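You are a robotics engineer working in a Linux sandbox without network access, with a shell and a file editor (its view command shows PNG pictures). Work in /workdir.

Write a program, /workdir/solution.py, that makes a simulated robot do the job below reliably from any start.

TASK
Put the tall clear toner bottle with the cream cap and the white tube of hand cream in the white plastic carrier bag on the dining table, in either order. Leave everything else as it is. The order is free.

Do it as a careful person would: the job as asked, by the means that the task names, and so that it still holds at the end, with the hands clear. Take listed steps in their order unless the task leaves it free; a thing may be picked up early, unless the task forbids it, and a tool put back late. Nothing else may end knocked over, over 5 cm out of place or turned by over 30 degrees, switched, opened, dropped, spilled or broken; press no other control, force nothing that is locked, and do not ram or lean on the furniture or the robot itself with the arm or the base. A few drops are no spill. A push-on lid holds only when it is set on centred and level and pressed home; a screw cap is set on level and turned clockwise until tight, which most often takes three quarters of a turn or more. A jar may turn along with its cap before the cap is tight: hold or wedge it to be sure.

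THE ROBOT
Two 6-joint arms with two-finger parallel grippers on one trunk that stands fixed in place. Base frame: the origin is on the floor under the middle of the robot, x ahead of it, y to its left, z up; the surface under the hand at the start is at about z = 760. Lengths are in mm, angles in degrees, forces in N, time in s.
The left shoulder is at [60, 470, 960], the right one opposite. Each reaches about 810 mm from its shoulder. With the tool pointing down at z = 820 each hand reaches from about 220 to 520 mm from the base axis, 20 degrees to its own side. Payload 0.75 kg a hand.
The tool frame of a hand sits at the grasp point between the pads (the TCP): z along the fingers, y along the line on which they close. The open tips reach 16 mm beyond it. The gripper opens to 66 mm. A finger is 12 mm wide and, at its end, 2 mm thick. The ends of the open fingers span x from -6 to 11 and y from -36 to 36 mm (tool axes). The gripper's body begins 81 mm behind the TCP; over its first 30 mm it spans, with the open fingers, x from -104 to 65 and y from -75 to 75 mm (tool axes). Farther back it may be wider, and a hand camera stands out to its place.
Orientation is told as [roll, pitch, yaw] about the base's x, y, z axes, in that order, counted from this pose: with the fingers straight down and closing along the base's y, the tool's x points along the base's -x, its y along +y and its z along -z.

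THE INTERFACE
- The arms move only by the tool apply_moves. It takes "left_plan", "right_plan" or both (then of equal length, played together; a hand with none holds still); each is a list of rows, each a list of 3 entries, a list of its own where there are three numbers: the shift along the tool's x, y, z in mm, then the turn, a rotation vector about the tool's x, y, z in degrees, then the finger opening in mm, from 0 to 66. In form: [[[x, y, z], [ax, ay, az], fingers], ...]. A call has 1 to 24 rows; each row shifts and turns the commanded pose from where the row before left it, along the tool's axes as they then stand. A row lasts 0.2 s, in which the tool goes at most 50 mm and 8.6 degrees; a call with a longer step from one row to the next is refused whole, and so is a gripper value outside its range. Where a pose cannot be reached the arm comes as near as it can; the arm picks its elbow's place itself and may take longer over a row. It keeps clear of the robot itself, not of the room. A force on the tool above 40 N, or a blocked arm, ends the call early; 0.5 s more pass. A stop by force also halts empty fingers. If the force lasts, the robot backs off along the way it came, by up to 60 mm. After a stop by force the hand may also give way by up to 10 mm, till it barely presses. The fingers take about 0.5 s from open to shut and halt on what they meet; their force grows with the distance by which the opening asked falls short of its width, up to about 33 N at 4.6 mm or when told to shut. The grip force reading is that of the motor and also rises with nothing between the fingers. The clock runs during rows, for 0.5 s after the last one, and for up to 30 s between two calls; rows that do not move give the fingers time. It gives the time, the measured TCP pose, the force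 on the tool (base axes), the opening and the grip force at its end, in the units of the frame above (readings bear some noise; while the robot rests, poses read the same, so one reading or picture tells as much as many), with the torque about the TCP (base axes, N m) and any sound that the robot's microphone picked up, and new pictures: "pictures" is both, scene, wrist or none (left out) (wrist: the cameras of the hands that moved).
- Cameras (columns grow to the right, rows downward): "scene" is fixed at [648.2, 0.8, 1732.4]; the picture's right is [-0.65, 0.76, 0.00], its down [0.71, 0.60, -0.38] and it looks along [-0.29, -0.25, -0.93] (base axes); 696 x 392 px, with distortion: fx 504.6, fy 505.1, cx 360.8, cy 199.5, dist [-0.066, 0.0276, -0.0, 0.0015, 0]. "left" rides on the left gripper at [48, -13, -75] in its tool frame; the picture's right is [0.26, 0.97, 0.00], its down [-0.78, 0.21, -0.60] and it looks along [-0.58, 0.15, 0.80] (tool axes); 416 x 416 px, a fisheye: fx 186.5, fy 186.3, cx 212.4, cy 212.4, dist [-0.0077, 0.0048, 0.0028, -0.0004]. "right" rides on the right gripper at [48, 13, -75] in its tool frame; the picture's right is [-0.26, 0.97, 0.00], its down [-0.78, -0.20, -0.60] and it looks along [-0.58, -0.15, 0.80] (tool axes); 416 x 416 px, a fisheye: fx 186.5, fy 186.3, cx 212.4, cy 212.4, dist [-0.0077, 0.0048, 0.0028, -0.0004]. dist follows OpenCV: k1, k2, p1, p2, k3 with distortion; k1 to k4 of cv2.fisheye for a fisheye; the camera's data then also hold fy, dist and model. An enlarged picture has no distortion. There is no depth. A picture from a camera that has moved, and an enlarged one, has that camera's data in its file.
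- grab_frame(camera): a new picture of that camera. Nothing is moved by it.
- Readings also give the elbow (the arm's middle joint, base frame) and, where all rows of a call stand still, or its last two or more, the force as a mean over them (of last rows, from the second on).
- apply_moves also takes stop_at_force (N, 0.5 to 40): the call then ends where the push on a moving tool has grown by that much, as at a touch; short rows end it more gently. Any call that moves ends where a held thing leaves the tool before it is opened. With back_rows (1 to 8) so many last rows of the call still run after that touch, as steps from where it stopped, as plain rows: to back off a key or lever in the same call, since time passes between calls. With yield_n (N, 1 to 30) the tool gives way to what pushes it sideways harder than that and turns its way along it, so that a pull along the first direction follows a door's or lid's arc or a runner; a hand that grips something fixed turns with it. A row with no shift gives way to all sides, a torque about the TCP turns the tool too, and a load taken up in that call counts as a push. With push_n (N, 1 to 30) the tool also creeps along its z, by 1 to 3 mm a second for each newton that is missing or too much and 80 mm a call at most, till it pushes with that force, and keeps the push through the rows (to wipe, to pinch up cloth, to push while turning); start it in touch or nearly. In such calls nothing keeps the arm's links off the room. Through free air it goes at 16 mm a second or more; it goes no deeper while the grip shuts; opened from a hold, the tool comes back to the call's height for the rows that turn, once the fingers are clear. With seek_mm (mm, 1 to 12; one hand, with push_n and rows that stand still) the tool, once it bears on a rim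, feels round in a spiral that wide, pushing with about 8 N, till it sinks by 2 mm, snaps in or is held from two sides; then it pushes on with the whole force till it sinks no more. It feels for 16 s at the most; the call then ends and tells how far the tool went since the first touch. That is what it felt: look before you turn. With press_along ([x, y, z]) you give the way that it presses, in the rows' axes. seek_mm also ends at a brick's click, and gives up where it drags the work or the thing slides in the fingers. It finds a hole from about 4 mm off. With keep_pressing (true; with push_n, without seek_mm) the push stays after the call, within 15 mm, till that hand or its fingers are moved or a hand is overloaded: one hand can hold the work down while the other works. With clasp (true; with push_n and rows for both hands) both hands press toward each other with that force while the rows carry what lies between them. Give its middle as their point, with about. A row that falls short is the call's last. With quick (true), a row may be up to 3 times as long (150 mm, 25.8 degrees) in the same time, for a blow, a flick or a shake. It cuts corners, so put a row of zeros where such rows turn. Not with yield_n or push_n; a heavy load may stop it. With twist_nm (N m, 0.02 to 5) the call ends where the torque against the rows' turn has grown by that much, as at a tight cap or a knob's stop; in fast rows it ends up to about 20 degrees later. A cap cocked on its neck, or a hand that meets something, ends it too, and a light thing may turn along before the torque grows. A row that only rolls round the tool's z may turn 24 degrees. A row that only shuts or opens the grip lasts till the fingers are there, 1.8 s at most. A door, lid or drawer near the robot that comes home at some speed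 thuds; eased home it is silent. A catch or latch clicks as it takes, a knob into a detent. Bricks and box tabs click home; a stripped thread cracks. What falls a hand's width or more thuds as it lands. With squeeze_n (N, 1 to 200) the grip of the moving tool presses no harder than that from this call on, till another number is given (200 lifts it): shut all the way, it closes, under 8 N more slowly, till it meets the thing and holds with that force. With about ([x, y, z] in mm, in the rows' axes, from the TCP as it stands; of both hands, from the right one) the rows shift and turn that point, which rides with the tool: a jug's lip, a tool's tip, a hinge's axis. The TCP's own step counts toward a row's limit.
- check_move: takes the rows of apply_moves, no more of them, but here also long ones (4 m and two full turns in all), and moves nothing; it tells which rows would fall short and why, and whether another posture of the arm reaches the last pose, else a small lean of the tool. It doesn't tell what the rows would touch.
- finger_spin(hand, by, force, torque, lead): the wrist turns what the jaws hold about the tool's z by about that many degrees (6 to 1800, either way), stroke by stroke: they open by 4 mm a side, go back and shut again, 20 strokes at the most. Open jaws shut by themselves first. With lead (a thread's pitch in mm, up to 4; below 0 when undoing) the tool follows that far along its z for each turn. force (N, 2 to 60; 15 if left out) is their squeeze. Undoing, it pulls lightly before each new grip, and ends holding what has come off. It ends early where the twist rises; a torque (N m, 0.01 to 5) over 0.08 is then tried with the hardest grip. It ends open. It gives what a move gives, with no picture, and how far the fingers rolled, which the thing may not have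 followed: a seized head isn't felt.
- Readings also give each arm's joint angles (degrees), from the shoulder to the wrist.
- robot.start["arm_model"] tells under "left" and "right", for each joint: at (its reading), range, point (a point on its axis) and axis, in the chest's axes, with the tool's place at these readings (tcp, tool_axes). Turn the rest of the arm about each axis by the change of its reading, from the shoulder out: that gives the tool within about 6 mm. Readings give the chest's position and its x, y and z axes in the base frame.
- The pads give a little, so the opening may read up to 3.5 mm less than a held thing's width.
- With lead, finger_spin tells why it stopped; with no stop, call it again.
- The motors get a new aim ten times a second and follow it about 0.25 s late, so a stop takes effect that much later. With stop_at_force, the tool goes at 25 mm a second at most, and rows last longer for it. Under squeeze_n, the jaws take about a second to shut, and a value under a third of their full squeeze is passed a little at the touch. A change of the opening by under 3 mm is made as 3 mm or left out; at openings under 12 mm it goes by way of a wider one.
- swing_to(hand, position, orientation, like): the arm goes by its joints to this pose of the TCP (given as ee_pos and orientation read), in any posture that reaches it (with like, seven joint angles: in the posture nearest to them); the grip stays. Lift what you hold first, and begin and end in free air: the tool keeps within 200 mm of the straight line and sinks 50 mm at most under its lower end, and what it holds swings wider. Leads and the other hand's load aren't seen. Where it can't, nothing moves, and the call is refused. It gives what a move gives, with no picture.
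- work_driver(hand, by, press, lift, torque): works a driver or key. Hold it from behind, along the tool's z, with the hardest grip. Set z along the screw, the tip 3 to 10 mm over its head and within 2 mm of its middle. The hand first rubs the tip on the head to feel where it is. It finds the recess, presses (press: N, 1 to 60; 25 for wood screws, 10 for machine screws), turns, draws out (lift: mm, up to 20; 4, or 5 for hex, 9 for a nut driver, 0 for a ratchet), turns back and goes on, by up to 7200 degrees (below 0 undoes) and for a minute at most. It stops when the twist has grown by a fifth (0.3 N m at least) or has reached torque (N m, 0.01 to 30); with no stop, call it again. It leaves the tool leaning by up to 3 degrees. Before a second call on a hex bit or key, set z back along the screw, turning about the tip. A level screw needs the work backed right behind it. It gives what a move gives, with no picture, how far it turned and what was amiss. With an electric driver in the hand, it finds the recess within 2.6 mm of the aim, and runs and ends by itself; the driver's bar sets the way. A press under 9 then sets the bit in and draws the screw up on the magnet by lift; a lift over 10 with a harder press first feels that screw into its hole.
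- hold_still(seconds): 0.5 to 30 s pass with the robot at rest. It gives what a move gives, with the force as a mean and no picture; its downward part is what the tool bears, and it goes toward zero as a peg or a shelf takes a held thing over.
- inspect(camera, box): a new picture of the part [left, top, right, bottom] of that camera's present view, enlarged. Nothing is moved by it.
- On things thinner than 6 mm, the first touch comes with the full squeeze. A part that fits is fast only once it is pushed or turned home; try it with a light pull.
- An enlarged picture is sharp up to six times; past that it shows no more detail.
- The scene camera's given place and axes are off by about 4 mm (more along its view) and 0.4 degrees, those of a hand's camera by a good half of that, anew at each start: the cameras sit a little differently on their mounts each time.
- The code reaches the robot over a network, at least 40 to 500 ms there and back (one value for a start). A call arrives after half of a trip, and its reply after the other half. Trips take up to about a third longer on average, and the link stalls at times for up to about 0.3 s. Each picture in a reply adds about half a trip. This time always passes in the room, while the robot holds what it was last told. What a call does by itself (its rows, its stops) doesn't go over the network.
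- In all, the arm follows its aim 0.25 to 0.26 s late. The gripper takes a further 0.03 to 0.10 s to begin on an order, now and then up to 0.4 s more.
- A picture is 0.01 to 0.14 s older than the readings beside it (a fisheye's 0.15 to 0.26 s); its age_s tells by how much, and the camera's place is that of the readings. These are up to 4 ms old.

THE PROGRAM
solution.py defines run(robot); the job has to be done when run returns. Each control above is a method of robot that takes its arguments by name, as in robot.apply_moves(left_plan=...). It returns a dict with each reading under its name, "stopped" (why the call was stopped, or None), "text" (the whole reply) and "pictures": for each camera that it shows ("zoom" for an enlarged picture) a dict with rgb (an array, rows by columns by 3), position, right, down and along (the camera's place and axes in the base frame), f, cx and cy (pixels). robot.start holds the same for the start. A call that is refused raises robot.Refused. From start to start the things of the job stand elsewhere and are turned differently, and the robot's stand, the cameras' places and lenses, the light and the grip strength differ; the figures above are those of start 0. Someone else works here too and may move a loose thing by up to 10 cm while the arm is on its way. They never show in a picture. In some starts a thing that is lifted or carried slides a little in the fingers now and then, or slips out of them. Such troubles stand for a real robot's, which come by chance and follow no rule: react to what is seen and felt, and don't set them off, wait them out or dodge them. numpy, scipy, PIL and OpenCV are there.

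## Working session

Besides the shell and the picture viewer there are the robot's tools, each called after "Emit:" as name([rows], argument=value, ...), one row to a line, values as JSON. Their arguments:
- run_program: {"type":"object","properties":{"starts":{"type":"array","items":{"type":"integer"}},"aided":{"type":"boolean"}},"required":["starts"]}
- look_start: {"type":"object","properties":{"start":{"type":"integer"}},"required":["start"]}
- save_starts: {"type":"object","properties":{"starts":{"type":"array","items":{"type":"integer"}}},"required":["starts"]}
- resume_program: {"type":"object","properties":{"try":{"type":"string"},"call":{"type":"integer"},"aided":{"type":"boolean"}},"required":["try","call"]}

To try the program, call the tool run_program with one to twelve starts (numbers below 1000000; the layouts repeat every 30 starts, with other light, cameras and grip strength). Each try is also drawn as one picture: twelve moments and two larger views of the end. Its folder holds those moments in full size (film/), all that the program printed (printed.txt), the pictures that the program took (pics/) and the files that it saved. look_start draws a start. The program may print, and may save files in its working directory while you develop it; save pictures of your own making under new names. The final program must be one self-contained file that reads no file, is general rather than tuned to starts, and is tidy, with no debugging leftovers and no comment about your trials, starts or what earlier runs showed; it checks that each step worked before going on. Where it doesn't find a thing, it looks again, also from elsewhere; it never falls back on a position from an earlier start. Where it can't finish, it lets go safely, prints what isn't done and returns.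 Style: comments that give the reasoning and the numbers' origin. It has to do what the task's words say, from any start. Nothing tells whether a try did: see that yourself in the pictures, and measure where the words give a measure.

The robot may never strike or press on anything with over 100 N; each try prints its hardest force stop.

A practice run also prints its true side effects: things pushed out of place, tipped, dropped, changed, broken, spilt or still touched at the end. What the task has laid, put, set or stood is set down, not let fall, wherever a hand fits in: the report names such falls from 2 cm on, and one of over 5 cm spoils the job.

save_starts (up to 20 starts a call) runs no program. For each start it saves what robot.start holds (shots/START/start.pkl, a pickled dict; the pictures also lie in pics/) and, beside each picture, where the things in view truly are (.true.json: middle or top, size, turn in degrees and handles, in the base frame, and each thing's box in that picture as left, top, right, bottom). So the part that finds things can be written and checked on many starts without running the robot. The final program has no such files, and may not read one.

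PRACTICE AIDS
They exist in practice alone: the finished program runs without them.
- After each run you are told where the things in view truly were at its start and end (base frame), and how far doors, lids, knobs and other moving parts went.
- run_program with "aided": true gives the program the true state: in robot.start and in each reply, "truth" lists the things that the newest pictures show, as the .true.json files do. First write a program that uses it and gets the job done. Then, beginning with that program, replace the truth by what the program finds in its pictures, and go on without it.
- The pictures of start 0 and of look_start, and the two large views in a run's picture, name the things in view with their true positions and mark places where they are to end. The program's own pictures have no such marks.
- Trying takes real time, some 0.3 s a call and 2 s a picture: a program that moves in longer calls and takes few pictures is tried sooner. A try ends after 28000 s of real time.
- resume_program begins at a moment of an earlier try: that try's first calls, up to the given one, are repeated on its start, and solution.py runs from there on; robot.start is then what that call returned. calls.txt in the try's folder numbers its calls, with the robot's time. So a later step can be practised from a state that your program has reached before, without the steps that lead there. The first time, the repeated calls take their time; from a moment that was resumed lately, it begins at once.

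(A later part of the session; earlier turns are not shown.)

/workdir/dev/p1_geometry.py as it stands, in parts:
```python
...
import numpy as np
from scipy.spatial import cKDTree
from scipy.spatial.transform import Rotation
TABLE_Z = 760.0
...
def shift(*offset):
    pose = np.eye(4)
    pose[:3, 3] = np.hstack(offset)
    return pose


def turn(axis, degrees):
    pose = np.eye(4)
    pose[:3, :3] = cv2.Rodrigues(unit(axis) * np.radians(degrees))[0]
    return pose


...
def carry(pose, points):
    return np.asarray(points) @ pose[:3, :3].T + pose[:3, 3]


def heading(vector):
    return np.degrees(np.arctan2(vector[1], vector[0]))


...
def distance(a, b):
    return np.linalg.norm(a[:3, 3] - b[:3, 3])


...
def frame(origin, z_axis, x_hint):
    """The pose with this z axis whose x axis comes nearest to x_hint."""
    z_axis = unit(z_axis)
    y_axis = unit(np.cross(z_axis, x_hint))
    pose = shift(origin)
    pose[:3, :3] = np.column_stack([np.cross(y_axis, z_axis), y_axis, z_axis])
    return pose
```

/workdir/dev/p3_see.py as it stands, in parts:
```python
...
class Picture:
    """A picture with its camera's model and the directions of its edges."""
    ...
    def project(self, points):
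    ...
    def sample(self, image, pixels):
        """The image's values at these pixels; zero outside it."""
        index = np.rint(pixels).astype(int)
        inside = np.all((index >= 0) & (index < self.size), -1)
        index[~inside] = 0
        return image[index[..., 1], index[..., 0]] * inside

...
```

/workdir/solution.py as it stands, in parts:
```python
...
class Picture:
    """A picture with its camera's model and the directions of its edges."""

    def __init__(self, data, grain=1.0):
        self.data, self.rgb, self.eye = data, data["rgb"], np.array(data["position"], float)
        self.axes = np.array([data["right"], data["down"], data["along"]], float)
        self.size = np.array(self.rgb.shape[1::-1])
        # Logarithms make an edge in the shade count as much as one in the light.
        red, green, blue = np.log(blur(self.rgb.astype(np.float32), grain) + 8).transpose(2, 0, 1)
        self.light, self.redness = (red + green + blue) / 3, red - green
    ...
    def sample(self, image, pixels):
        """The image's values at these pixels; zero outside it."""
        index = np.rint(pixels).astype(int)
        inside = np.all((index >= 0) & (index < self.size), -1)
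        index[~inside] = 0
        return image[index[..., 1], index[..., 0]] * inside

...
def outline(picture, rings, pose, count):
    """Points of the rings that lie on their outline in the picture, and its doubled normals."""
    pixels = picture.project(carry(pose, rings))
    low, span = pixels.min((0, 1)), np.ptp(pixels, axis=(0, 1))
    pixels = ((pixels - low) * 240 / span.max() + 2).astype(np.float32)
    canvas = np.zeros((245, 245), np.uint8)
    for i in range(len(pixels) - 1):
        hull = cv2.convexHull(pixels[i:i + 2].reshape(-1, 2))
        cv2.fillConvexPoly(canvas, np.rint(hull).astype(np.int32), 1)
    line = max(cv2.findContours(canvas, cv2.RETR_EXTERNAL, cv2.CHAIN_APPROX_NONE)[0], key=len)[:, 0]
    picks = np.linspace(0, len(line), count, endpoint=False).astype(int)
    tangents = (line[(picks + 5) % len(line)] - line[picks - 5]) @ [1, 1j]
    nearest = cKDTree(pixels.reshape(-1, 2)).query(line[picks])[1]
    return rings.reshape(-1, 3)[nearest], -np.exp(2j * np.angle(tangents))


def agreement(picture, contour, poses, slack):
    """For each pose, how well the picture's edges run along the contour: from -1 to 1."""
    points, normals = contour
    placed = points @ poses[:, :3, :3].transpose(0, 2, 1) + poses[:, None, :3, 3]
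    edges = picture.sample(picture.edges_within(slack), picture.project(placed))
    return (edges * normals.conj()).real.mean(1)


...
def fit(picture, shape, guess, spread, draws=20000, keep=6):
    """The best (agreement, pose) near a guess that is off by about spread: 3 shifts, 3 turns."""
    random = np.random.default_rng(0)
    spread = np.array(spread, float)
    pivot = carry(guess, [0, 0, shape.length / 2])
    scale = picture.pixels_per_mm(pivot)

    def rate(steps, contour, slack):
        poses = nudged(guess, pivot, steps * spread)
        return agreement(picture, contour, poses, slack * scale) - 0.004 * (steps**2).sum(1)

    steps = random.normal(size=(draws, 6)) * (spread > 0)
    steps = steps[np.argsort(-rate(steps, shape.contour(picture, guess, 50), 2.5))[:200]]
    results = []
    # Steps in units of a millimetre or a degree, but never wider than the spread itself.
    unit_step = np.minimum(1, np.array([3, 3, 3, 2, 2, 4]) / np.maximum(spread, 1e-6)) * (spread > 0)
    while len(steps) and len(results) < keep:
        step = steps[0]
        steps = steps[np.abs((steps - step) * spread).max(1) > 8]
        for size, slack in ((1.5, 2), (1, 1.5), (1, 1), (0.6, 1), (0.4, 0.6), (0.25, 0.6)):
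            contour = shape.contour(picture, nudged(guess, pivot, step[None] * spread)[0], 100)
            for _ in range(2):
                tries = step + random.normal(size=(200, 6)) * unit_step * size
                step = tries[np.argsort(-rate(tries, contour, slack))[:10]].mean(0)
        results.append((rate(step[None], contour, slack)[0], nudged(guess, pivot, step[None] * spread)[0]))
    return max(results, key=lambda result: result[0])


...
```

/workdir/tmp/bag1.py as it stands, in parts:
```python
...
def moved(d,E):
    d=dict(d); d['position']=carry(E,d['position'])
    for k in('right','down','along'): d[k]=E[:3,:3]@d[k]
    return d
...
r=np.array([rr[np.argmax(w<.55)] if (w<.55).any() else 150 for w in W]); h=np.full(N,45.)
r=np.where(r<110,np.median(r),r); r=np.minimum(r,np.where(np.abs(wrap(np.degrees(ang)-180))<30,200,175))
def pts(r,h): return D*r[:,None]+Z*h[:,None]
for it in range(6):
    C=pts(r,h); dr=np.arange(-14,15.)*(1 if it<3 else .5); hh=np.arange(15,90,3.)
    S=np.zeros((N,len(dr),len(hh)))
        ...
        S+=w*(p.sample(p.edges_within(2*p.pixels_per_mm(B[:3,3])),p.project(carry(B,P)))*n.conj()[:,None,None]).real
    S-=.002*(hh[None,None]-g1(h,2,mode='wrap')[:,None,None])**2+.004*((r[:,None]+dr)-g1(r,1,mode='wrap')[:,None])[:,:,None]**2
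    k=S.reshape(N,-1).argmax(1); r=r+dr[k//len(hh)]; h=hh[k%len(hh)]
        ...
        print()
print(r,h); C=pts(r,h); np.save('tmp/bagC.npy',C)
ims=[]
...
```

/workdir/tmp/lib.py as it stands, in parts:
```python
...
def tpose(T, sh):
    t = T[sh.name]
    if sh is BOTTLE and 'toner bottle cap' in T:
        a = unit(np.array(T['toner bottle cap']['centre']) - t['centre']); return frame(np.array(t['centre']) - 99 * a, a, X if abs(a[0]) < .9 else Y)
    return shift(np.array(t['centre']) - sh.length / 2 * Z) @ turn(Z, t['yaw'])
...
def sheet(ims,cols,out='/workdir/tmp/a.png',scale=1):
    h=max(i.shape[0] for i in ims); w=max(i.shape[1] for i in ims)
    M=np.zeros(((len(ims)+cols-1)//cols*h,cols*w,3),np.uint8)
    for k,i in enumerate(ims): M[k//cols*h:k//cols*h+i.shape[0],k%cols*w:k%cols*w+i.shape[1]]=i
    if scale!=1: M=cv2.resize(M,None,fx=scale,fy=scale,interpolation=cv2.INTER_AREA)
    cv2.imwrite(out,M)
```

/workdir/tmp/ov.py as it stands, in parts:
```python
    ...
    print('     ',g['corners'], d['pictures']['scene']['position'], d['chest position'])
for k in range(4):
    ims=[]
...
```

View /workdir/tmp/a.png

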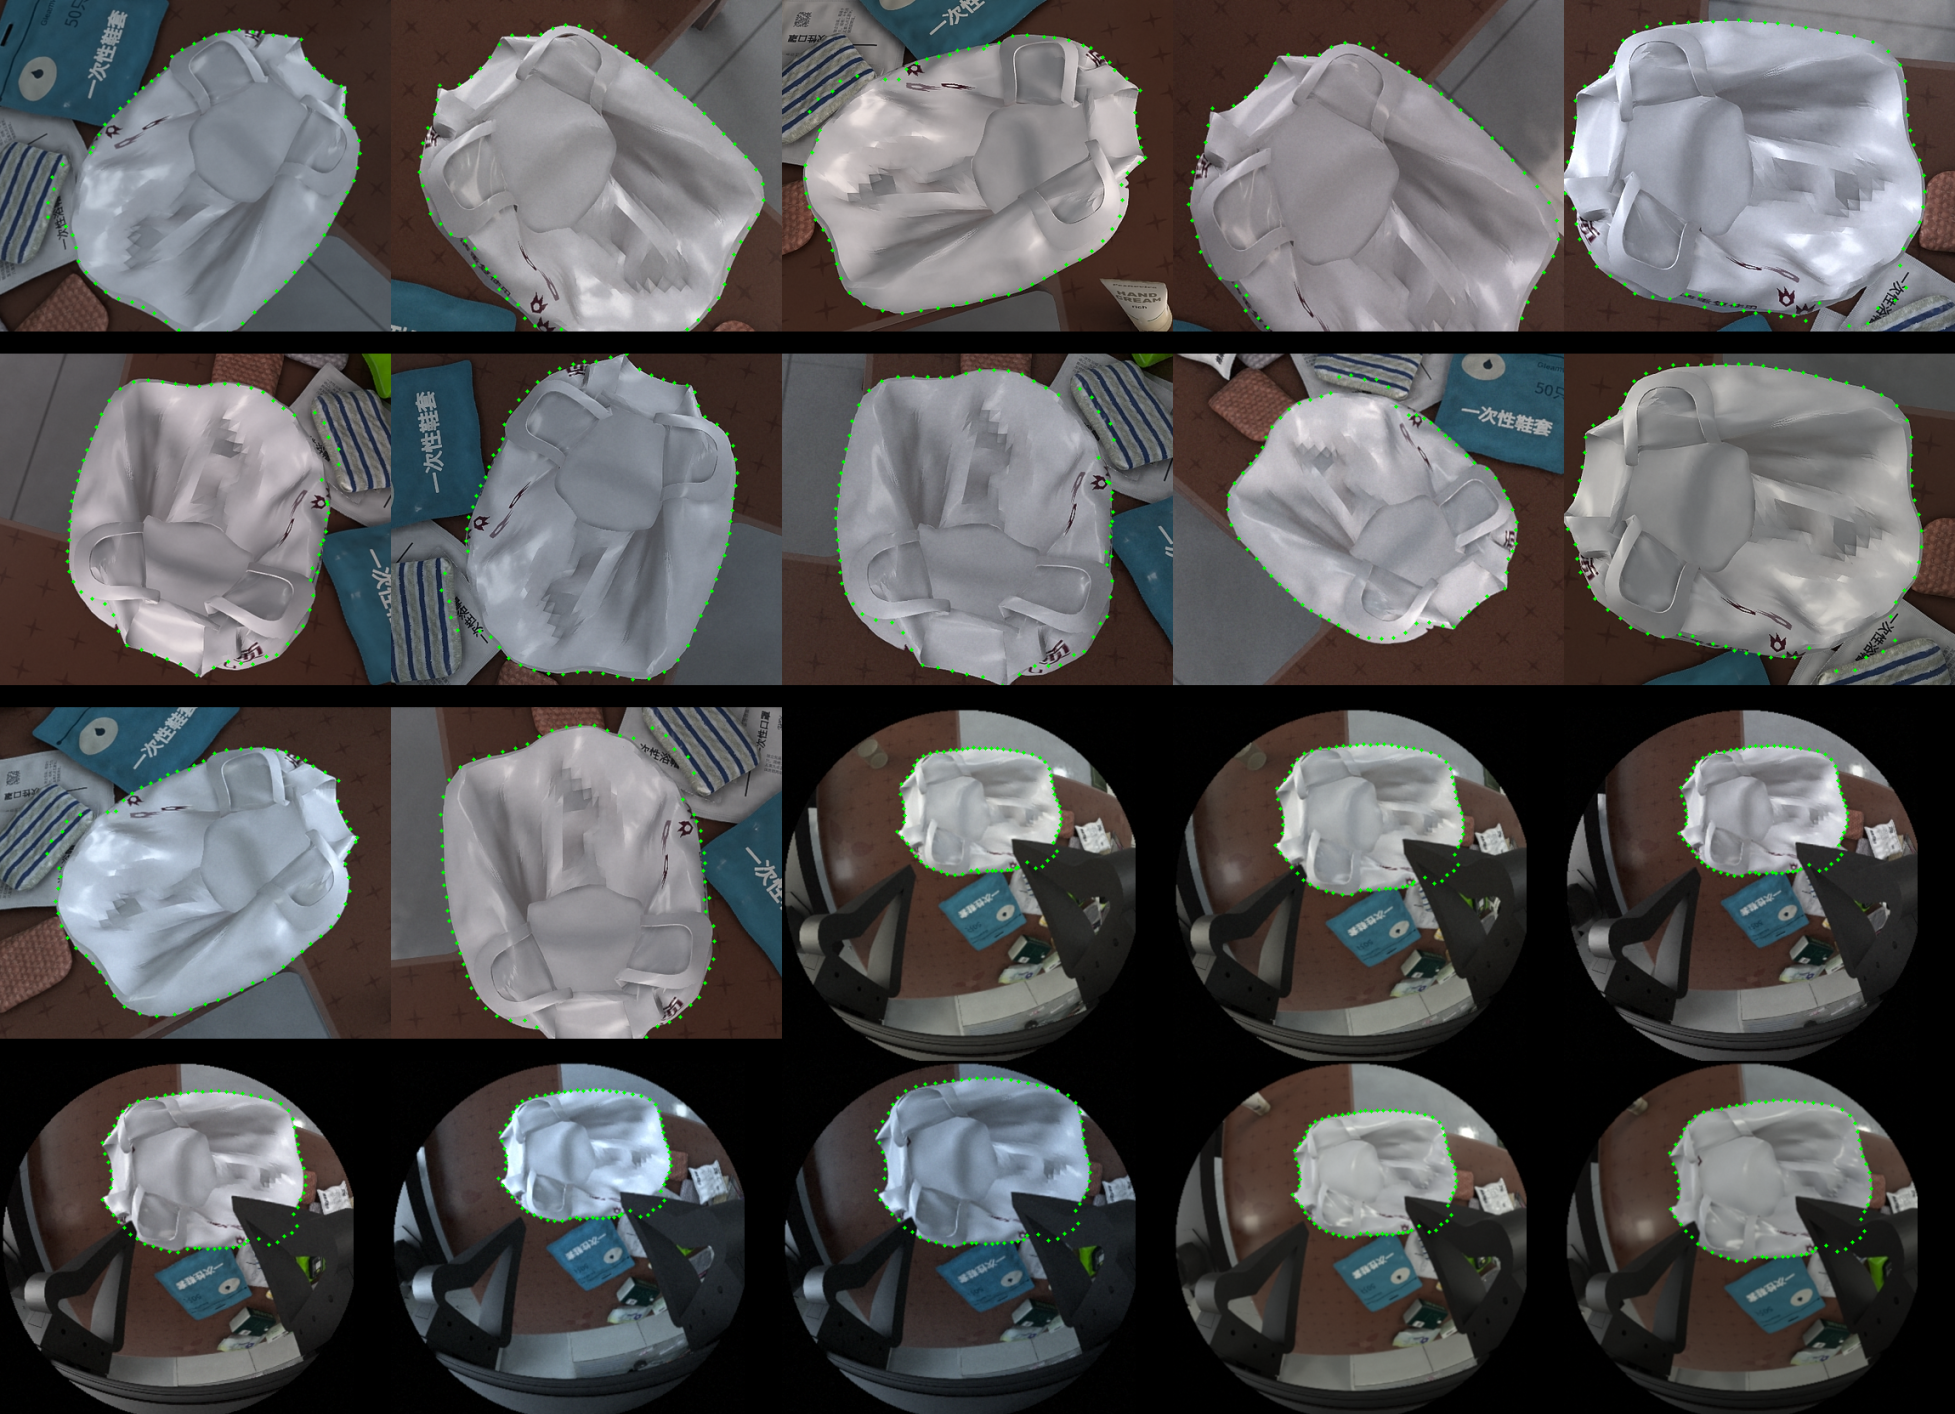

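```bash
cd /workdir; python3 - <<'EOF'
s=open('tmp/bag1.py').read()
s=s.replace("def pts(r,h)","C=np.load('tmp/bagC.npy'); r=np.hypot(C[:,0],C[:,1]); h=C[:,2].copy(); r[50:68]=np.interp(range(50,68),[50,54,58,62,67],[138,131,143,156,169]); h[50:68]=68\ndef pts(r,h)")
s=s.replace("dr=np.arange(-14,15.)*(1 if it<3 else .5)","dr=np.arange(-10,11.)*.3").replace(".002*(hh",".006*(hh").replace("+.004*((r","+.02*((r").replace("np.save('tmp/bagC.npy',C)","np.save('tmp/bagC2.npy',C); print(np.rint(g1(r,.5,mode='wrap')[::2]).astype(int).tolist(),np.rint(g1(h,1,mode='wrap')[::2]).astype(int).tolist())").replace("range(6)","range(4)")
open('tmp/bag2.py','w').write(s)
EOF
python3 tmp/bag2.py | tail -8
cat > tmp/tb.py <<'EOF'
exec(open('/workdir/tmp/lib.py').read())
ims=[]
G=np.stack(np.meshgrid(np.arange(150,900,5.),np.arange(-700,700,5.),indexing='ij'),-1); G=np.dstack([G,np.full(G.shape[:2],760.)])
for s in range(30):
    d=pickle.load(open(f'shots/{s}/start.pkl','rb'))['pictures']['scene']; p=Picture(d,1.0)
    u=p.project(G); red=p.sample(p.redness,u); ok=p.sample(np.ones_like(p.redness),u)>0
    v=np.clip((red[ok]+.1)*300,0,255).astype(np.uint8); t=cv2.threshold(v,0,1,cv2.THRESH_OTSU)[0]/300-.1
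    print(s,'%.2f'%t,np.percentile(red[ok][red[ok]>t],[10,50,90])*100,np.percentile(red[ok][red[ok]<t],[10,50,90])*100)
    im=np.dstack([p.sample(p.rgb[...,i],u) for i in (2,1,0)]).astype(np.uint8); im[red>t,1]=160
    ims.append(im[::-1,::-1])
sheet(ims,6)
EOF
python3 tmp/tb.py
```

```text
2 0.5807986186840919
3 0.5819712783377685
[0. 0.] 0.64 [0. 0.] 0.57 [ 0. -1.] 0.62 [ 0. -1.] 0.48 [ 0. -1.] 0.60 [0. 0.] 0.65 [0. 0.] 0.63 [0. 0.] 0.60 [ 1. -1.] 0.63 [0. 0.] 0.67 [0. 0.] 0.64 [0. 0.] 0.54 [0. 0.] 0.65 [0. 0.] 0.58 [0. 0.] 0.65 [0. 0.] 0.55 [-2.  5.] 0.55 [-1.  4.] 0.48 [0. 0.] 0.70 [0. 0.] 0.62 
[174.4 174.7 172.1 168.9 169.4 170.8 176.7 183.1 187.7 189.3 186.  179.7 171.7 165.5 161.3 157.8 155.3 152.6 151.1 151.1 151.5 151.8 153.6 156.4 160.  165.2 169.5 170.7
 172.9 169.9 163.8 169.2 177.6 178.5 173.6 170.8 170.8 174.4 187.5 180.9 179.3 178.4 177.3 176.3 175.  170.4 165.2 162.1 155.4 148.8 136.5 131.8 131.8 132.2 130.7 134.
 137.6 139.4 143.9 148.3 154.3 149.1 152.4 156.2 158.5 168.9 168.2 165.4 167.6 169.5 174.9 175.5] [84. 81. 78. 78. 78. 81. 81. 81. 81. 72. 66. 57. 54. 51. 48. 48. 45. 42. 42. 42. 42. 42. 45. 48. 51. 57. 63. 72. 75. 81. 84. 81. 75. 54. 48. 45. 45. 45. 60. 66. 60. 54.
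 57. 57. 54. 57. 60. 57. 66. 69. 75. 78. 72. 72. 75. 69. 66. 69. 63. 63. 51. 69. 75. 75. 78. 84. 81. 87. 87. 87. 84. 84.]
[175, 172, 169, 177, 187, 186, 172, 161, 155, 151, 151, 154, 160, 169, 172, 165, 177, 174, 171, 185, 179, 177, 175, 165, 155, 137, 132, 131, 137, 144, 153, 152, 159, 168, 168, 174] [83, 79, 79, 81, 78, 65, 54, 49, 45, 42, 42, 45, 52, 64, 76, 81, 70, 50, 46, 57, 60, 56, 56, 59, 65, 74, 74, 72, 68, 64, 60, 72, 79, 83, 86, 85]
0 0.12 [23.9 30.  32.9] [-42.2  -5.5  -1.9]
1 0.12 [22.4 29.7 34.6] [-8.1 -5.  -0.5]
2 0.14 [26.4 32.6 36.1] [-42.4  -4.    0.9]
3 0.17 [26.2 35.4 38.9] [-1.7  1.4  4.2]
4 0.17 [31.8 36.3 39.3] [-2.2 -1.2  2.2]
5 0.14 [26.7 33.2 35.8] [-5.3 -4.  -0.9]
6 0.20 [31.3 39.8 42.4] [-14.5   2.4   6.1]
7 0.17 [30.7 35.6 38.9] [-3.1 -1.7  2.4]
8 0.20 [34.2 39.1 42.5] [0.5 1.6 5.9]
9 0.11 [22.4 29.2 32.6] [-10.4  -7.7  -3.8]
10 0.15 [26.9 33.7 37.1] [-5.  -3.7  0.1]
11 0.18 [27.  35.5 39.4] [-0.7  1.4  4.8]
12 0.20 [27.8 39.1 42.7] [0.9 2.6 5.9]
13 0.13 [27.7 31.4 34.1] [-8.  -6.1 -2.8]
14 0.14 [21.  32.  36.5] [-4.1 -1.9  2.6]
15 0.15 [26.3 33.6 36.6] [-5.3 -3.   1.5]
16 0.13 [26.5 32.7 36. ] [-6.8 -5.1 -1.5]
17 0.14 [26.5 33.4 36.9] [-7.  -3.8  0. ]
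18 0.16 [25.6 34.3 38.7] [-3.6 -1.5  3.1]
19 0.13 [27.2 31.7 34.3] [-7.  -5.8 -2.3]
20 0.18 [32.1 36.2 39.2] [-1.8 -1.   2.8]
21 0.11 [18.5 28.7 33.8] [-7.3 -5.6 -2.2]
22 0.17 [29.5 35.7 38.5] [-2.4 -1.2  3.5]
23 0.10 [24.2 28.5 30.8] [-26.8  -7.9  -4.2]
24 0.17 [27.4 36.4 39.4] [-1.5 -0.4  3.6]
25 0.18 [25.3 36.1 40. ] [-0.4  1.5  5.9]
26 0.18 [30.  36.5 39.7] [-5.2  1.   5. ]
27 0.14 [27.6 33.3 35.9] [-5.1 -4.1 -0.3]
28 0.10 [22.  28.5 31.1] [-8.2 -6.2 -3.7]
29 0.10 [21.6 28.1 31.8] [-15.6  -8.1  -4.1]
```

View /workdir/tmp/a.png

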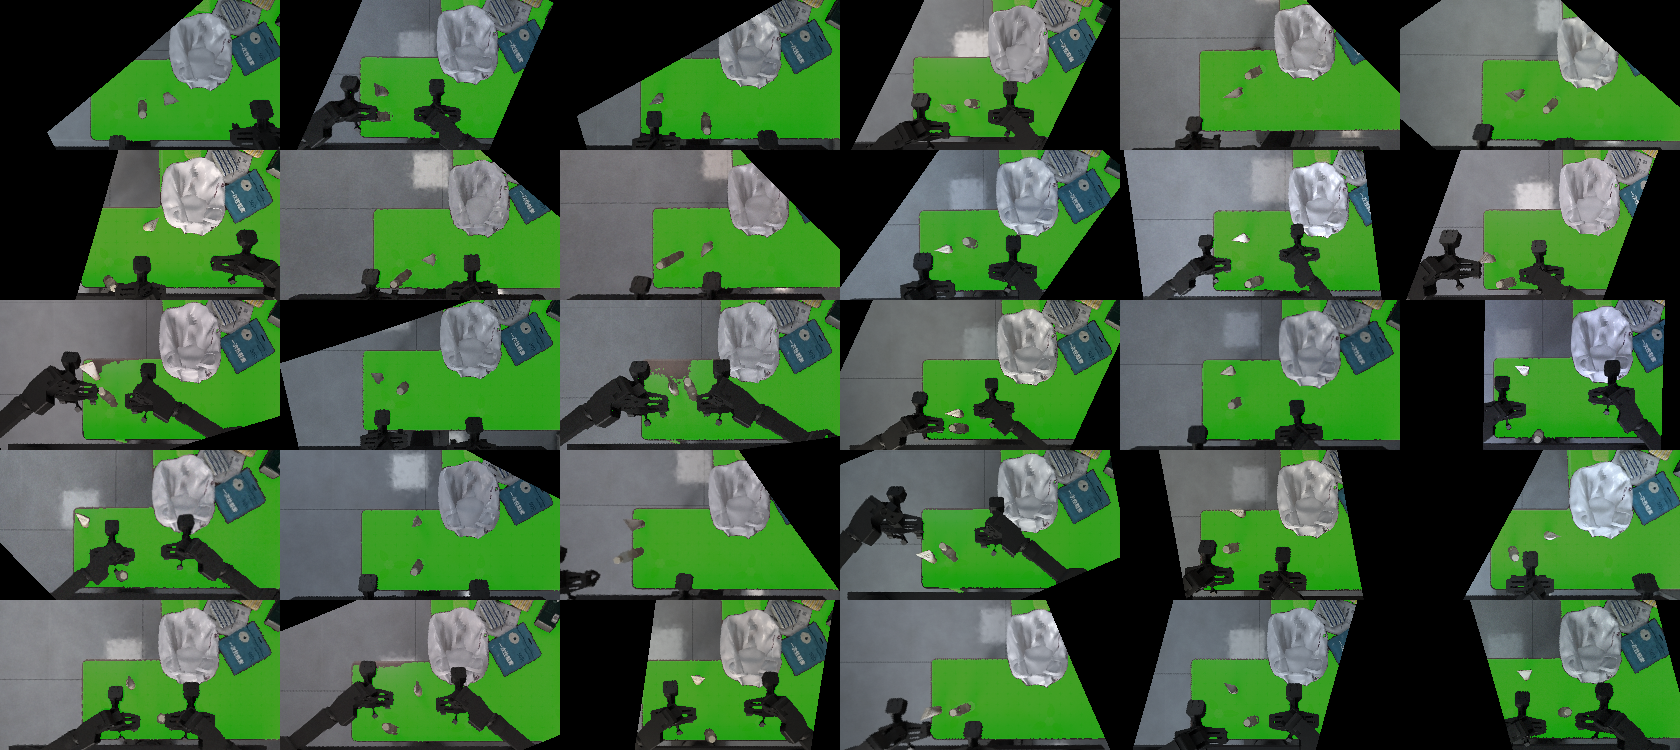

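```bash
cd /workdir; cat > dev/p2_shapes.py <<'EOF'


# --------------------------------------------------------------------------------- shapes

class Shape:
    """A thing as oval sections (height, half width along x, along y) over its foot's middle."""

    def __init__(self, name, sections, grips, squeeze, cap_from=None):
        self.name, self.grips, self.squeeze = name, grips, squeeze
        self.sections = np.array(sections, float)
        self.length = self.sections[-1, 0]
        self.middle = Z * self.length / 2
        self.is_round = np.allclose(self.sections[:, 1], self.sections[:, 2])
        heights = np.union1d(self.sections[:, 0], np.arange(0, self.length, 8))
        self.parts = [(self.rings(heights, 36), 1.0)]
        if cap_from:
            # An opaque cap shows its own outline even in front of the clear body.
            self.parts.append((self.rings(np.linspace(cap_from, self.length, 4), 36), 0.3))

    def half_widths(self, heights):
        return [np.interp(heights, self.sections[:, 0], self.sections[:, i]) for i in (1, 2)]

    def rings(self, heights, count):
        """Points of the surface: one ring of count points for each height."""
        heights = np.asarray(heights, float)
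        a, b = self.half_widths(heights)
        angles = np.linspace(0, 2 * np.pi, count, endpoint=False)
        return np.dstack([np.outer(a, np.cos(angles)), np.outer(b, np.sin(angles)),
                          np.outer(heights, np.ones(count))])

    def skin(self):
        return self.rings(np.linspace(0, self.length, 9), 8).reshape(-1, 3)

    def contour(self, picture, pose, count):
        lines = [outline(picture, rings, pose, int(count * share)) for rings, share in self.parts]
        return [np.concatenate(column) for column in zip(*lines)]

    def standing(self):
        """The ways it can stand at the origin, close enough for one of them to match."""
        return [turn(Z, yaw) for yaw in ([0] if self.is_round else range(0, 180, 15))]

    def lying(self):
        """The ways it can lie with its middle over the origin; a tube rests on its crimp."""
        foot = self.sections[1, 2]
        drop = 0 if self.is_round else foot / self.length
        pose = frame([-self.length / 2, 0, foot], X - drop * Z, Y)
        return [turn(Z, yaw) @ pose for yaw in range(0, 360, 8)]


class Outline:
    """A slumped thing as its widest loop: radius and height for every 10 degrees round it."""

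    is_round = False

    def __init__(self, name, radii, heights):
        self.name = name
        angles = np.radians(np.arange(0, 360, 5))
        radii, heights = (np.interp(angles, angles[::2], values, period=2 * np.pi)
                          for values in (radii, heights))
        self.loop = np.column_stack([radii * np.cos(angles), radii * np.sin(angles), heights])
        self.middle = Z * heights.mean()

    def contour(self, picture, pose, count):
        line = picture.project(carry(pose, self.loop)) @ [1, 1j]
        return self.loop, -np.exp(2j * np.angle(np.roll(line, -1) - np.roll(line, 1)))

    def standing(self):
        return [turn(Z, yaw) for yaw in range(0, 360, 6)]


BOTTLE = Shape("toner bottle",
               [(0, 22, 22), (3, 24, 24), (146, 24, 24), (160, 18.5, 18.5), (174, 11.5, 11.5),
                (179, 14, 14), (201, 14, 14)],
               grips=[(75, 100), (60, 105), (45, 122), (30, 138)], squeeze=30, cap_from=179)
TUBE = Shape("hand cream tube",
             [(0, 19, 19), (20, 19.5, 19.5), (24, 20, 20), (45, 21, 19), (65, 23.5, 16),
              (90, 26.5, 11), (115, 29.5, 5.5), (132, 31, 1), (140, 31, 1)],
             grips=[(70, 58), (60, 58), (45, 62), (30, 75)], squeeze=15)
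BAG = Outline("carrier bag",
              [175, 172, 169, 177, 187, 186, 172, 161, 155, 151, 151, 154, 160, 169, 172, 165, 177, 174,
               171, 185, 179, 177, 175, 165, 155, 137, 132, 131, 137, 144, 153, 152, 159, 168, 168, 174],
              [83, 79, 79, 81, 78, 65, 54, 49, 45, 42, 42, 45, 52, 64, 76, 81, 70, 50,
               46, 57, 60, 56, 56, 59, 65, 74, 74, 72, 68, 64, 60, 72, 79, 83, 86, 85])


def is_standing(pose):
    return pose[2, 2] > 0.7


def middle(shape, pose):
    return carry(pose, shape.middle)
EOF
cat > dev/p3_see.py <<'EOF'


# ------------------------------------------------------------------------------- pictures

class Picture:
    """A picture with its camera's model and the directions of its edges."""

    def __init__(self, data, grain=1.0, correction=np.eye(4)):
        self.data, self.rgb = data, data["rgb"]
        self.eye = carry(correction, data["position"])
        self.axes = np.array([data["right"], data["down"], data["along"]]) @ correction[:3, :3].T
        self.size = np.array(self.rgb.shape[1::-1])
        # Logarithms make an edge in the shade count as much as one in the light.
        red, green, blue = np.log(blur(self.rgb.astype(np.float32), grain) + 8).transpose(2, 0, 1)
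        self.light, self.redness = (red + green + blue) / 3, red - green
        layers = np.dstack([self.light, 1.5 * self.redness, 1.5 * (green - blue)])
        dy, dx = np.gradient(layers, axis=(0, 1))
        power = (dx**2 + dy**2).sum(2)
        # Doubled angles, so that dark-to-light and light-to-dark agree.  The length goes to 1
        # for all edges well over the grain, so the clear bottle's faint ones count in full.
        self.edges = ((dx + 1j * dy)**2).sum(2) / (power + 6 * np.median(power) + 1e-6)
        self.blurred = {}

    def project(self, points):
        x, y, z = np.moveaxis((np.asarray(points) - self.eye) @ self.axes.T, -1, 0)
        data = self.data
        k = data.get("dist", np.zeros(5))
        if data.get("model") == "fisheye":
            radius = np.hypot(x, y) + 1e-9
            angle = np.arctan2(radius, z)
            scale = angle * np.polyval([*k[::-1], 1], angle**2) / radius
            x, y = x * scale, y * scale
        else:
            x, y = x / z, y / z
            r2 = x * x + y * y
            scale = 1 + r2 * (k[0] + r2 * (k[1] + r2 * k[4]))
            x, y = (x * scale + 2 * k[2] * x * y + k[3] * (r2 + 2 * x * x),
                    y * scale + 2 * k[3] * x * y + k[2] * (r2 + 2 * y * y))
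        return np.stack([data["f"] * x + data["cx"], data.get("fy", data["f"]) * y + data["cy"]], -1)

    def pixels_per_mm(self, point):
        return self.data["f"] / np.linalg.norm(point - self.eye)

    def sample(self, image, pixels):
        """The image's values at these pixels; zero outside it."""
        index = np.rint(pixels).astype(int)
        inside = np.all((index >= 0) & (index < self.size), -1)
        index[~inside] = 0
        return image[index[..., 1], index[..., 0]] * inside

    def edges_within(self, pixels):
        key = round(pixels * 2) / 2
        if key not in self.blurred:
            self.blurred[key] = blur(self.edges.real, key) + 1j * blur(self.edges.imag, key)
        return self.blurred[key]


def blur(image, sigma):
    return cv2.GaussianBlur(np.ascontiguousarray(image), (0, 0), max(sigma, 0.1))


def outline(picture, rings, pose, count):
    """Points of the rings that lie on their outline in the picture, and its doubled normals."""
    pixels = picture.project(carry(pose, rings))
    low, span = pixels.min((0, 1)), np.ptp(pixels, axis=(0, 1))
    pixels = ((pixels - low) * 240 / span.max() + 2).astype(np.float32)
    canvas = np.zeros((245, 245), np.uint8)
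    for i in range(len(pixels) - 1):
        hull = cv2.convexHull(pixels[i:i + 2].reshape(-1, 2))
        cv2.fillConvexPoly(canvas, np.rint(hull).astype(np.int32), 1)
    line = max(cv2.findContours(canvas, cv2.RETR_EXTERNAL, cv2.CHAIN_APPROX_NONE)[0], key=len)[:, 0]
    picks = np.linspace(0, len(line), count, endpoint=False).astype(int)
    tangents = (line[(picks + 5) % len(line)] - line[picks - 5]) @ [1, 1j]
    nearest = cKDTree(pixels.reshape(-1, 2)).query(line[picks])[1]
    return rings.reshape(-1, 3)[nearest], -np.exp(2j * np.angle(tangents))


def agreement(picture, contour, poses, slack):
    """For each pose, how well the picture's edges run along the contour: from -1 to 1."""
    points, normals = contour
    placed = points @ poses[:, :3, :3].transpose(0, 2, 1) + poses[:, None, :3, 3]
    edges = picture.sample(picture.edges_within(slack), picture.project(placed))
    return (edges * normals.conj()).real.mean(1)


def fit(picture, shape, guess, spread, pivot=None, draws=20000):
    """The best (agreement, pose) near a guess that is off by about spread: 3 shifts, 3 turns."""
    random = np.random.default_rng(0)
    spread = np.array(spread, float)
    pivot = middle(shape, guess) if pivot is None else pivot
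    scale = picture.pixels_per_mm(middle(shape, guess))

    def nudged(steps):
        moves = np.tile(np.eye(4), (len(steps), 1, 1))
        moves[:, :3, :3] = Rotation.from_rotvec(steps[:, 3:], degrees=True).as_matrix()
        moves[:, :3, 3] = steps[:, :3] + pivot - moves[:, :3, :3] @ pivot
        return moves @ guess

    def rate(steps, contour, slack):
        # The small penalty only settles what the picture leaves open.
        penalty = 0.004 * ((steps / np.maximum(spread, 1e-6))**2).sum(1)
        return agreement(picture, contour, nudged(steps), slack * scale) - penalty

    steps = random.normal(size=(draws, 6)) * spread
    steps = steps[np.argsort(-rate(steps, shape.contour(picture, guess, 50), 2.5))[:200]]
    stride = np.minimum(spread, [3, 3, 3, 2, 2, 3])
    results = []
    # The six best that differ are each homed in on, with ever less slack (mm) on the edges.
    while len(steps) and len(results) < 6:
        step = steps[:1]
        steps = steps[np.abs(steps - step).max(1) > 8]
        for size, slack in ((1.5, 2), (1, 1.5), (1, 1), (0.6, 1), (0.4, 0.6), (0.25, 0.6)):
            contour = shape.contour(picture, nudged(step)[0], 100)
            for _ in range(2):
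                tries = step + random.normal(size=(200, 6)) * stride * size
                step = tries[np.argsort(-rate(tries, contour, slack))[:10]].mean(0, keepdims=True)
        results.append((rate(step, contour, slack)[0], nudged(step)[0]))
    return max(results, key=lambda result: result[0])


class Table:
    """A map of the bare table top within the arms' reach, from one picture."""

    CELL = 5.0

    def __init__(self, picture):
        x, y = np.meshgrid(np.arange(150, 850, self.CELL), np.arange(-750, 750, self.CELL))
        self.cells = np.dstack([x, y, np.full_like(x, TABLE_Z)])
        # The cloth's red is about 1.4 times its green; greys stay under 1.1 in any cast.
        bare = picture.sample(picture.redness, picture.project(self.cells)) > 0.16
        self.bare = blur(bare.astype(np.float32), 1.5) > 0.5

    def near(self, mm):
        """The cells that have bare table within so many mm."""
        return self.cells[distance_transform_edt(~self.bare) * self.CELL <= mm]

    def free(self, mm):
        """The cells that have nothing but bare table within so many mm."""
        return self.cells[distance_transform_edt(np.pad(self.bare, 1))[1:-1, 1:-1] * self.CELL >= mm]


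def candidates(picture, shape, postures, spots, count):
    """The likeliest poses of a thing in one of these postures at one of these spots."""
    found = []
    # Within a tile of 120 mm the thing is seen from much the same side.
    tiles = np.unique(spots[:, :2] // 120, axis=0, return_inverse=True)[1].ravel()
    for tile in np.unique(tiles):
        here = spots[tiles == tile]
        slack = 2.5 * picture.pixels_per_mm(here[0])
        for posture in postures:
            poses = np.tile(posture, (len(here), 1, 1))
            poses[:, :3, 3] += here
            contour = shape.contour(picture, shift(here.mean(0)) @ posture, 40)
            scores = agreement(picture, contour, poses, slack)
            found.append((scores.max(), poses[scores.argmax()]))
    best = []
    for _, pose in sorted(found, key=lambda entry: -entry[0]):
        if len(best) < count and all(distance(pose, other) > 30 for other in best):
            best.append(pose)
    return best
EOF
sed -i 's/^from scipy.spatial import cKDTree/from scipy.ndimage import distance_transform_edt\nfrom scipy.optimize import least_squares\nfrom scipy.spatial import cKDTree/' dev/p1_geometry.py
cat > tmp/s1.py <<'EOF'
exec(open('/workdir/tmp/lib.py').read())
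D=[]
for s in [0,4,6,8,10,12,13,14,18,22,23,24]:
    L=pickle.load(open(f'runs/005_start{s}/log.pkl','rb')); T={}
    for tag,cam,r,last in L: T.update({t['name']:t for t in r['truth']})
    D.append((s,L[0][2]['pictures']['scene'],T))
for s in range(40):
    T=json.load(open(f'shots/{s}/pics/000_scene.true.json')); T=T if isinstance(T,list) else T['things']
    D.append((100+s,pickle.load(open(f'shots/{s}/start.pkl','rb'))['pictures']['scene'],{t['name']:t for t in T}))
for s,d,T in D:
    p=Picture(d,0.7); tb=Table(p); out=f'{s} '
    for sh in (BOTTLE,TUBE):
        if sh.name not in T: out+=' -- '; continue
        t=time.time(); c=candidates(p,sh,sh.standing(),tb.near(60),8); P=tpose(T,sh)
        rk=[i for i,q in enumerate(c) if distance(q,P)<18]
        out+=f'{sh.name[:4]} rank {rk} {time.time()-t:.1f}s '
    t=time.time(); sp=tb.near(150); sp=sp[np.all(sp[:,:2]%10==0,1)]
    c=candidates(p,BAG,BAG.standing(),sp,3); B=shift(T['plastic carrier bag']['centre'][:2],760)
    f=[fit(p,BAG,q,[6,6,0,0,0,4],draws=500) for q in c]
    out+=' bag '+' | '.join('%.2f %s %.0f'%(a,(q-B)[:2,3],heading(q[:3,0])) for a,q in f)+f' {time.time()-t:.1f}s'
    print(out,flush=True)
EOF
python3 tmp/s1.py
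```

```text
0 tone rank [0] 0.1s hand rank [0] 1.0s  bag 0.77 [-4.2  2.2] 1 | 0.32 [-284.7  138.4] -91 | 0.32 [-281.2 -171.4] 85 2.1s
4 tone rank [0] 0.1s hand rank [0] 1.0s  bag 0.77 [-4.4  9.6] 1 | 0.36 [-260.5  373.6] -5 | 0.37 [-213.6  374.4] -7 2.3s
6 tone rank [0] 0.1s hand rank [0] 1.1s  bag 0.78 [6.1 0.8] 1 | 0.45 [ 157.7 -456.5] -22 | 0.38 [35.1  5.3] 89 2.3s
8 tone rank [0] 0.1s hand rank [0] 0.9s  bag 0.58 [ 6.4 -3.4] 1 | 0.35 [-249.1  357.1] -6 | 0.33 [-273.5  318.4] 86 2.1s
10 tone rank [0] 0.1s hand rank [0] 0.9s  bag 0.80 [-9.7 -5.5] 1 | 0.34 [-191.4  328.9] 89 | 0.35 [-319.7  324.4] 75 2.1s
12 tone rank [0] 0.1s hand rank [0] 1.1s  bag 0.74 [ 1.1 -5.9] 0 | 0.35 [ 43.4 -16.1] 85 | 0.40 [ 198.3 -185.5] -58 2.3s
13 tone rank [0] 0.1s hand rank [0] 1.1s  bag 0.76 [-7.2 -3.8] 0 | 0.26 [  56.7 -184.3] 28 | 0.26 [-222.8  369.8] -6 2.3s
14 tone rank [0] 0.1s hand rank [2] 1.0s  bag 0.73 [-0.8  3. ] 1 | 0.37 [ 164.  -324.5] -121 | 0.35 [ 193.4 -175.1] -58 2.3s
18 tone rank [0] 0.2s hand rank [0] 1.2s  bag 0.79 [  6.7 -10.1] 1 | 0.39 [-0.2 13.5] 177 | 0.37 [42.9 19.8] 108 2.5s
22 tone rank [0] 0.1s hand rank [0] 0.9s  bag 0.81 [-5.1  4.1] 0 | 0.36 [25.9 43. ] 110 | 0.36 [-227.   375.1] -6 2.2s
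23 tone rank [0] 0.1s hand rank [0] 1.0s  bag 0.81 [-4.  10.9] 1 | 0.42 [ 160.4 -439.8] -23 | 0.36 [ 162.7 -410.5] 59 2.2s
24 tone rank [0] 0.1s hand rank [1] 1.1s  bag 0.86 [-6.3  2.4] 1 | 0.46 [ 169.8 -466.7] 155 | 0.49 [ 156.2 -490.6] 178 2.2s
100 tone rank [0] 0.1s hand rank [0] 1.0s  bag 0.76 [-4.2  2.1] 1 | 0.29 [-285.8  138. ] -91 | 0.29 [ -53.6 -297.5] 8 2.1s
101 tone rank [0] 0.1s hand rank [0] 0.8s  bag 0.60 [6.8 2.8] 1 | 0.26 [-4.6 20.7] -162 | 0.26 [-193.   286.3] -90 2.1s
102 tone rank [0] 0.1s hand rank [0] 1.1s  bag 0.58 [1.6 2.3] 2 | 0.25 [-275.6   79.9] 84 | 0.23 [-312.6  684.5] -90 2.2s
103 tone rank [0] 0.1s hand rank [0] 0.9s  bag 0.72 [ 9.1 -2.9] 0 | 0.28 [-192.3  327.5] -92 | 0.29 [ 196.3 -142.9] -61 2.4s
104 tone rank [0] 0.1s hand rank [0] 1.1s  bag 0.76 [-4.3  9.6] 1 | 0.39 [-212.   374.7] -6 | 0.33 [-253.4  376. ] 173 2.4s
105 tone rank [0] 0.1s hand rank [0] 1.0s  bag 0.56 [-6.4 -2.6] 0 | 0.36 [-216.4  358.1] -6 | 0.31 [-314.9  -23.3] 84 2.2s
106 tone rank [0] 0.1s hand rank [0] 1.2s  bag 0.77 [6.  0.9] 1 | 0.45 [ 160.3 -458.8] -21 | 0.38 [35.3  6.3] 89 2.4s
107 tone rank [0] 0.1s hand rank [0] 1.0s  bag 0.76 [ 2.7 -3.6] 2 | 0.34 [-178.8  318.8] 86 | 0.34 [-215.2  359.1] -6 2.2s
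108 tone rank [0] 0.1s hand rank [0] 1.0s  bag 0.59 [ 5.9 -3.8] 1 | 0.38 [-242.2  359.3] -5 | 0.37 [-292.4  357.3] -4 2.3s
109 tone rank [0] 0.1s hand rank [0] 1.0s  bag 0.37 [-4.2 15.8] 175 | 0.27 [-203.6  289.9] -94 | 0.32 [33.9 40.9] 109 2.4s
110 tone rank [0] 0.1s hand rank [0] 1.0s  bag 0.73 [-9.9 -5.9] 1 | 0.35 [ 24.1 -29.5] 78 | 0.32 [-198.8  386.3] 95 2.3s
111 tone rank [0] 0.1s hand rank [3] 0.9s  bag 0.39 [-4.5  4.8] 172 | 0.32 [-203.4  375.1] -97 | 0.29 [ 186.8 -140.1] -64 2.3s
112 tone rank [0] 0.2s hand rank [0] 1.4s  bag 0.73 [ 1.1 -6.1] 0 | 0.36 [ 43.8 -16.3] 85 | 0.40 [ 198.2 -185.4] -58 2.6s
113 tone rank [0] 0.2s hand rank [0] 1.2s  bag 0.75 [-6.8 -4. ] 0 | 0.23 [  56.5 -180.8] 30 | 0.24 [-187.5  334.9] 87 2.6s
114 tone rank [0] 0.1s hand rank [3] 1.1s  bag 0.62 [-1.   2.7] 1 | 0.36 [ 161.5 -323.4] -121 | 0.34 [ 193.4 -174.5] -58 2.5s
115 tone rank [0] 0.2s hand rank [0] 1.2s  bag 0.82 [-4.6 -0.6] 2 | 0.45 [-192.   317.3] 91 | 0.41 [-202.1  370.2] -91 2.6s
116 tone rank [0] 0.2s hand rank [0] 1.2s  bag 0.84 [-4.4 -1.3] 2 | 0.38 [ 159.  -475.8] -22 | 0.34 [ 168.  -442.8] -59 2.4s
117 tone rank [0] 0.1s hand rank [0] 1.0s  bag 0.73 [ 5.2 -6.8] 1 | 0.28 [35.6 24.4] 113 | 0.23 [-194.4  339. ] -93 2.4s
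118 tone rank [0] 0.2s hand rank [0] 1.2s  bag 0.73 [  6.1 -10.3] 1 | 0.32 [ 146.4 -483.4] -25 | 0.35 [ 176. -338.] -119 2.3s
119 tone rank [0] 0.1s hand rank [0] 1.0s  bag 0.50 [ 6.9 15.2] -177 | 0.84 [-2.6 -0.3] 1 | 0.39 [-298.7 -475.6] -96 2.3s
120 tone rank [0] 0.1s hand rank [0] 0.9s  bag 0.70 [ 2.6 -5. ] 1 | 0.40 [-282.7  360. ] -2 | 0.33 [-171.8  317.7] 90 2.2s
121 tone rank [0] 0.1s hand rank [0] 0.9s  bag 0.36 [ 46.  -20.3] 94 | 0.60 [-1.2  4.3] 1 | 0.37 [ 190.7 -167.6] -60 2.2s
122 tone rank [0] 0.1s hand rank [0] 0.8s  bag 0.81 [-4.9  3.8] 0 | 0.38 [24.3 45.1] 109 | 0.32 [-324.3  -61.6] -90 2.1s
123 tone rank [0] 0.1s hand rank [0] 1.0s  bag 0.81 [-4.5 11.1] 1 | 0.41 [ 155.2 -441. ] -21 | 0.36 [ 164.6 -410.1] 60 2.2s
124 tone rank [0] 0.1s hand rank [4] 1.1s  bag 0.80 [-5.7  3.1] 0 | 0.45 [ 147.2 -473.4] -28 | 0.43 [ 184.  -470.9] 161 2.2s
125 tone rank [0] 0.1s hand rank [0] 1.2s  bag 0.71 [-12.    1.3] 1 | 0.32 [ 176.8 -164.9] -59 | 0.29 [ 184.6 -223.3] 156 2.4s
126 tone rank [0] 0.1s hand rank [0] 0.9s  bag 0.76 [-7.8 -2.3] 1 | 0.34 [26.2 30.7] 106 | 0.36 [ 193.2 -253.5] 47 2.2s
127 tone rank [0] 0.1s hand rank [1] 0.8s  bag 0.72 [1.9 0.7] 1 | 0.47 [-193.7  336. ] -96 | 0.39 [-178.6  288.3] 91 1.9s
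128 tone rank [0] 0.1s hand rank [0] 0.7s  bag 0.79 [1.1 2.7] 1 | 0.31 [-210.   367.7] -3 | 0.29 [-191.8  331.2] 92 1.9s
129 tone rank [0] 0.1s hand rank [0] 0.9s  bag 0.66 [3.7 0.3] 1 | 0.25 [-323.9   44.8] -86 | 0.27 [39.5 31.1] 108 2.1s
130 tone rank [0] 0.1s hand rank [0] 0.9s  bag 0.62 [ 1.9 -7.8] 1 | 0.38 [-207.8  353.5] -6 | 0.37 [-233.5  357. ] 174 2.0s
131 tone rank [0] 0.1s hand rank [0] 0.7s  bag 0.35 [-223.8  360.8] -6 | 0.31 [-256.   365.4] 175 | 0.33 [-292.6  361.3] -6 1.6s
132 tone rank [0] 0.1s hand rank [0] 1.0s  bag 0.72 [ 7.1 -1.3] 1 | 0.44 [ 144.7 -474. ] -25 | 0.45 [  90.3 -499.9] -7 2.1s
133 tone rank [0] 0.1s hand rank [0] 0.8s  bag 0.39 [-192.6  315. ] -95 | 0.38 [-216.   348.3] -4 | 0.37 [-288.4  345.6] -5 1.9s
134 tone rank [0] 0.1s hand rank [0] 0.9s  bag 0.48 [ 0.8 14.4] -177 | 0.32 [-288.2 -500.2] 84 | 0.73 [-7.2 -0.8] 1 2.0s
135 tone rank [0] 0.1s hand rank [0] 1.0s  bag 0.50 [9.2 1.1] 2 | 0.30 [-261.3 -178.2] 86 | 0.24 [-293.3  677.2] 86 2.1s
136 tone rank [0] 0.1s hand rank [0] 0.7s  bag 0.44 [-193.3  327.7] -93 | 0.38 [-217.9  356.2] -6 | 0.33 [-190.1  383.5] -97 1.7s
137 tone rank [0] 0.1s hand rank [0] 0.9s  bag 0.65 [5.7 6. ] 1 | 0.33 [-305.3  685.1] 85 | 0.39 [-168.   342.4] 85 2.0s
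138 tone rank [] 0.1s hand rank [0] 0.9s  bag 0.36 [-2.3  7.4] 172 | 0.32 [-204.1  346.5] -90 | 0.32 [-213.9  373.1] -174 2.0s
139 tone rank [0] 0.1s hand rank [0] 0.8s  bag 0.83 [-2.7 -2.6] 1 | 0.45 [-224.6  355.7] -4 | 0.40 [-199.4  340.7] -94 1.8s
```

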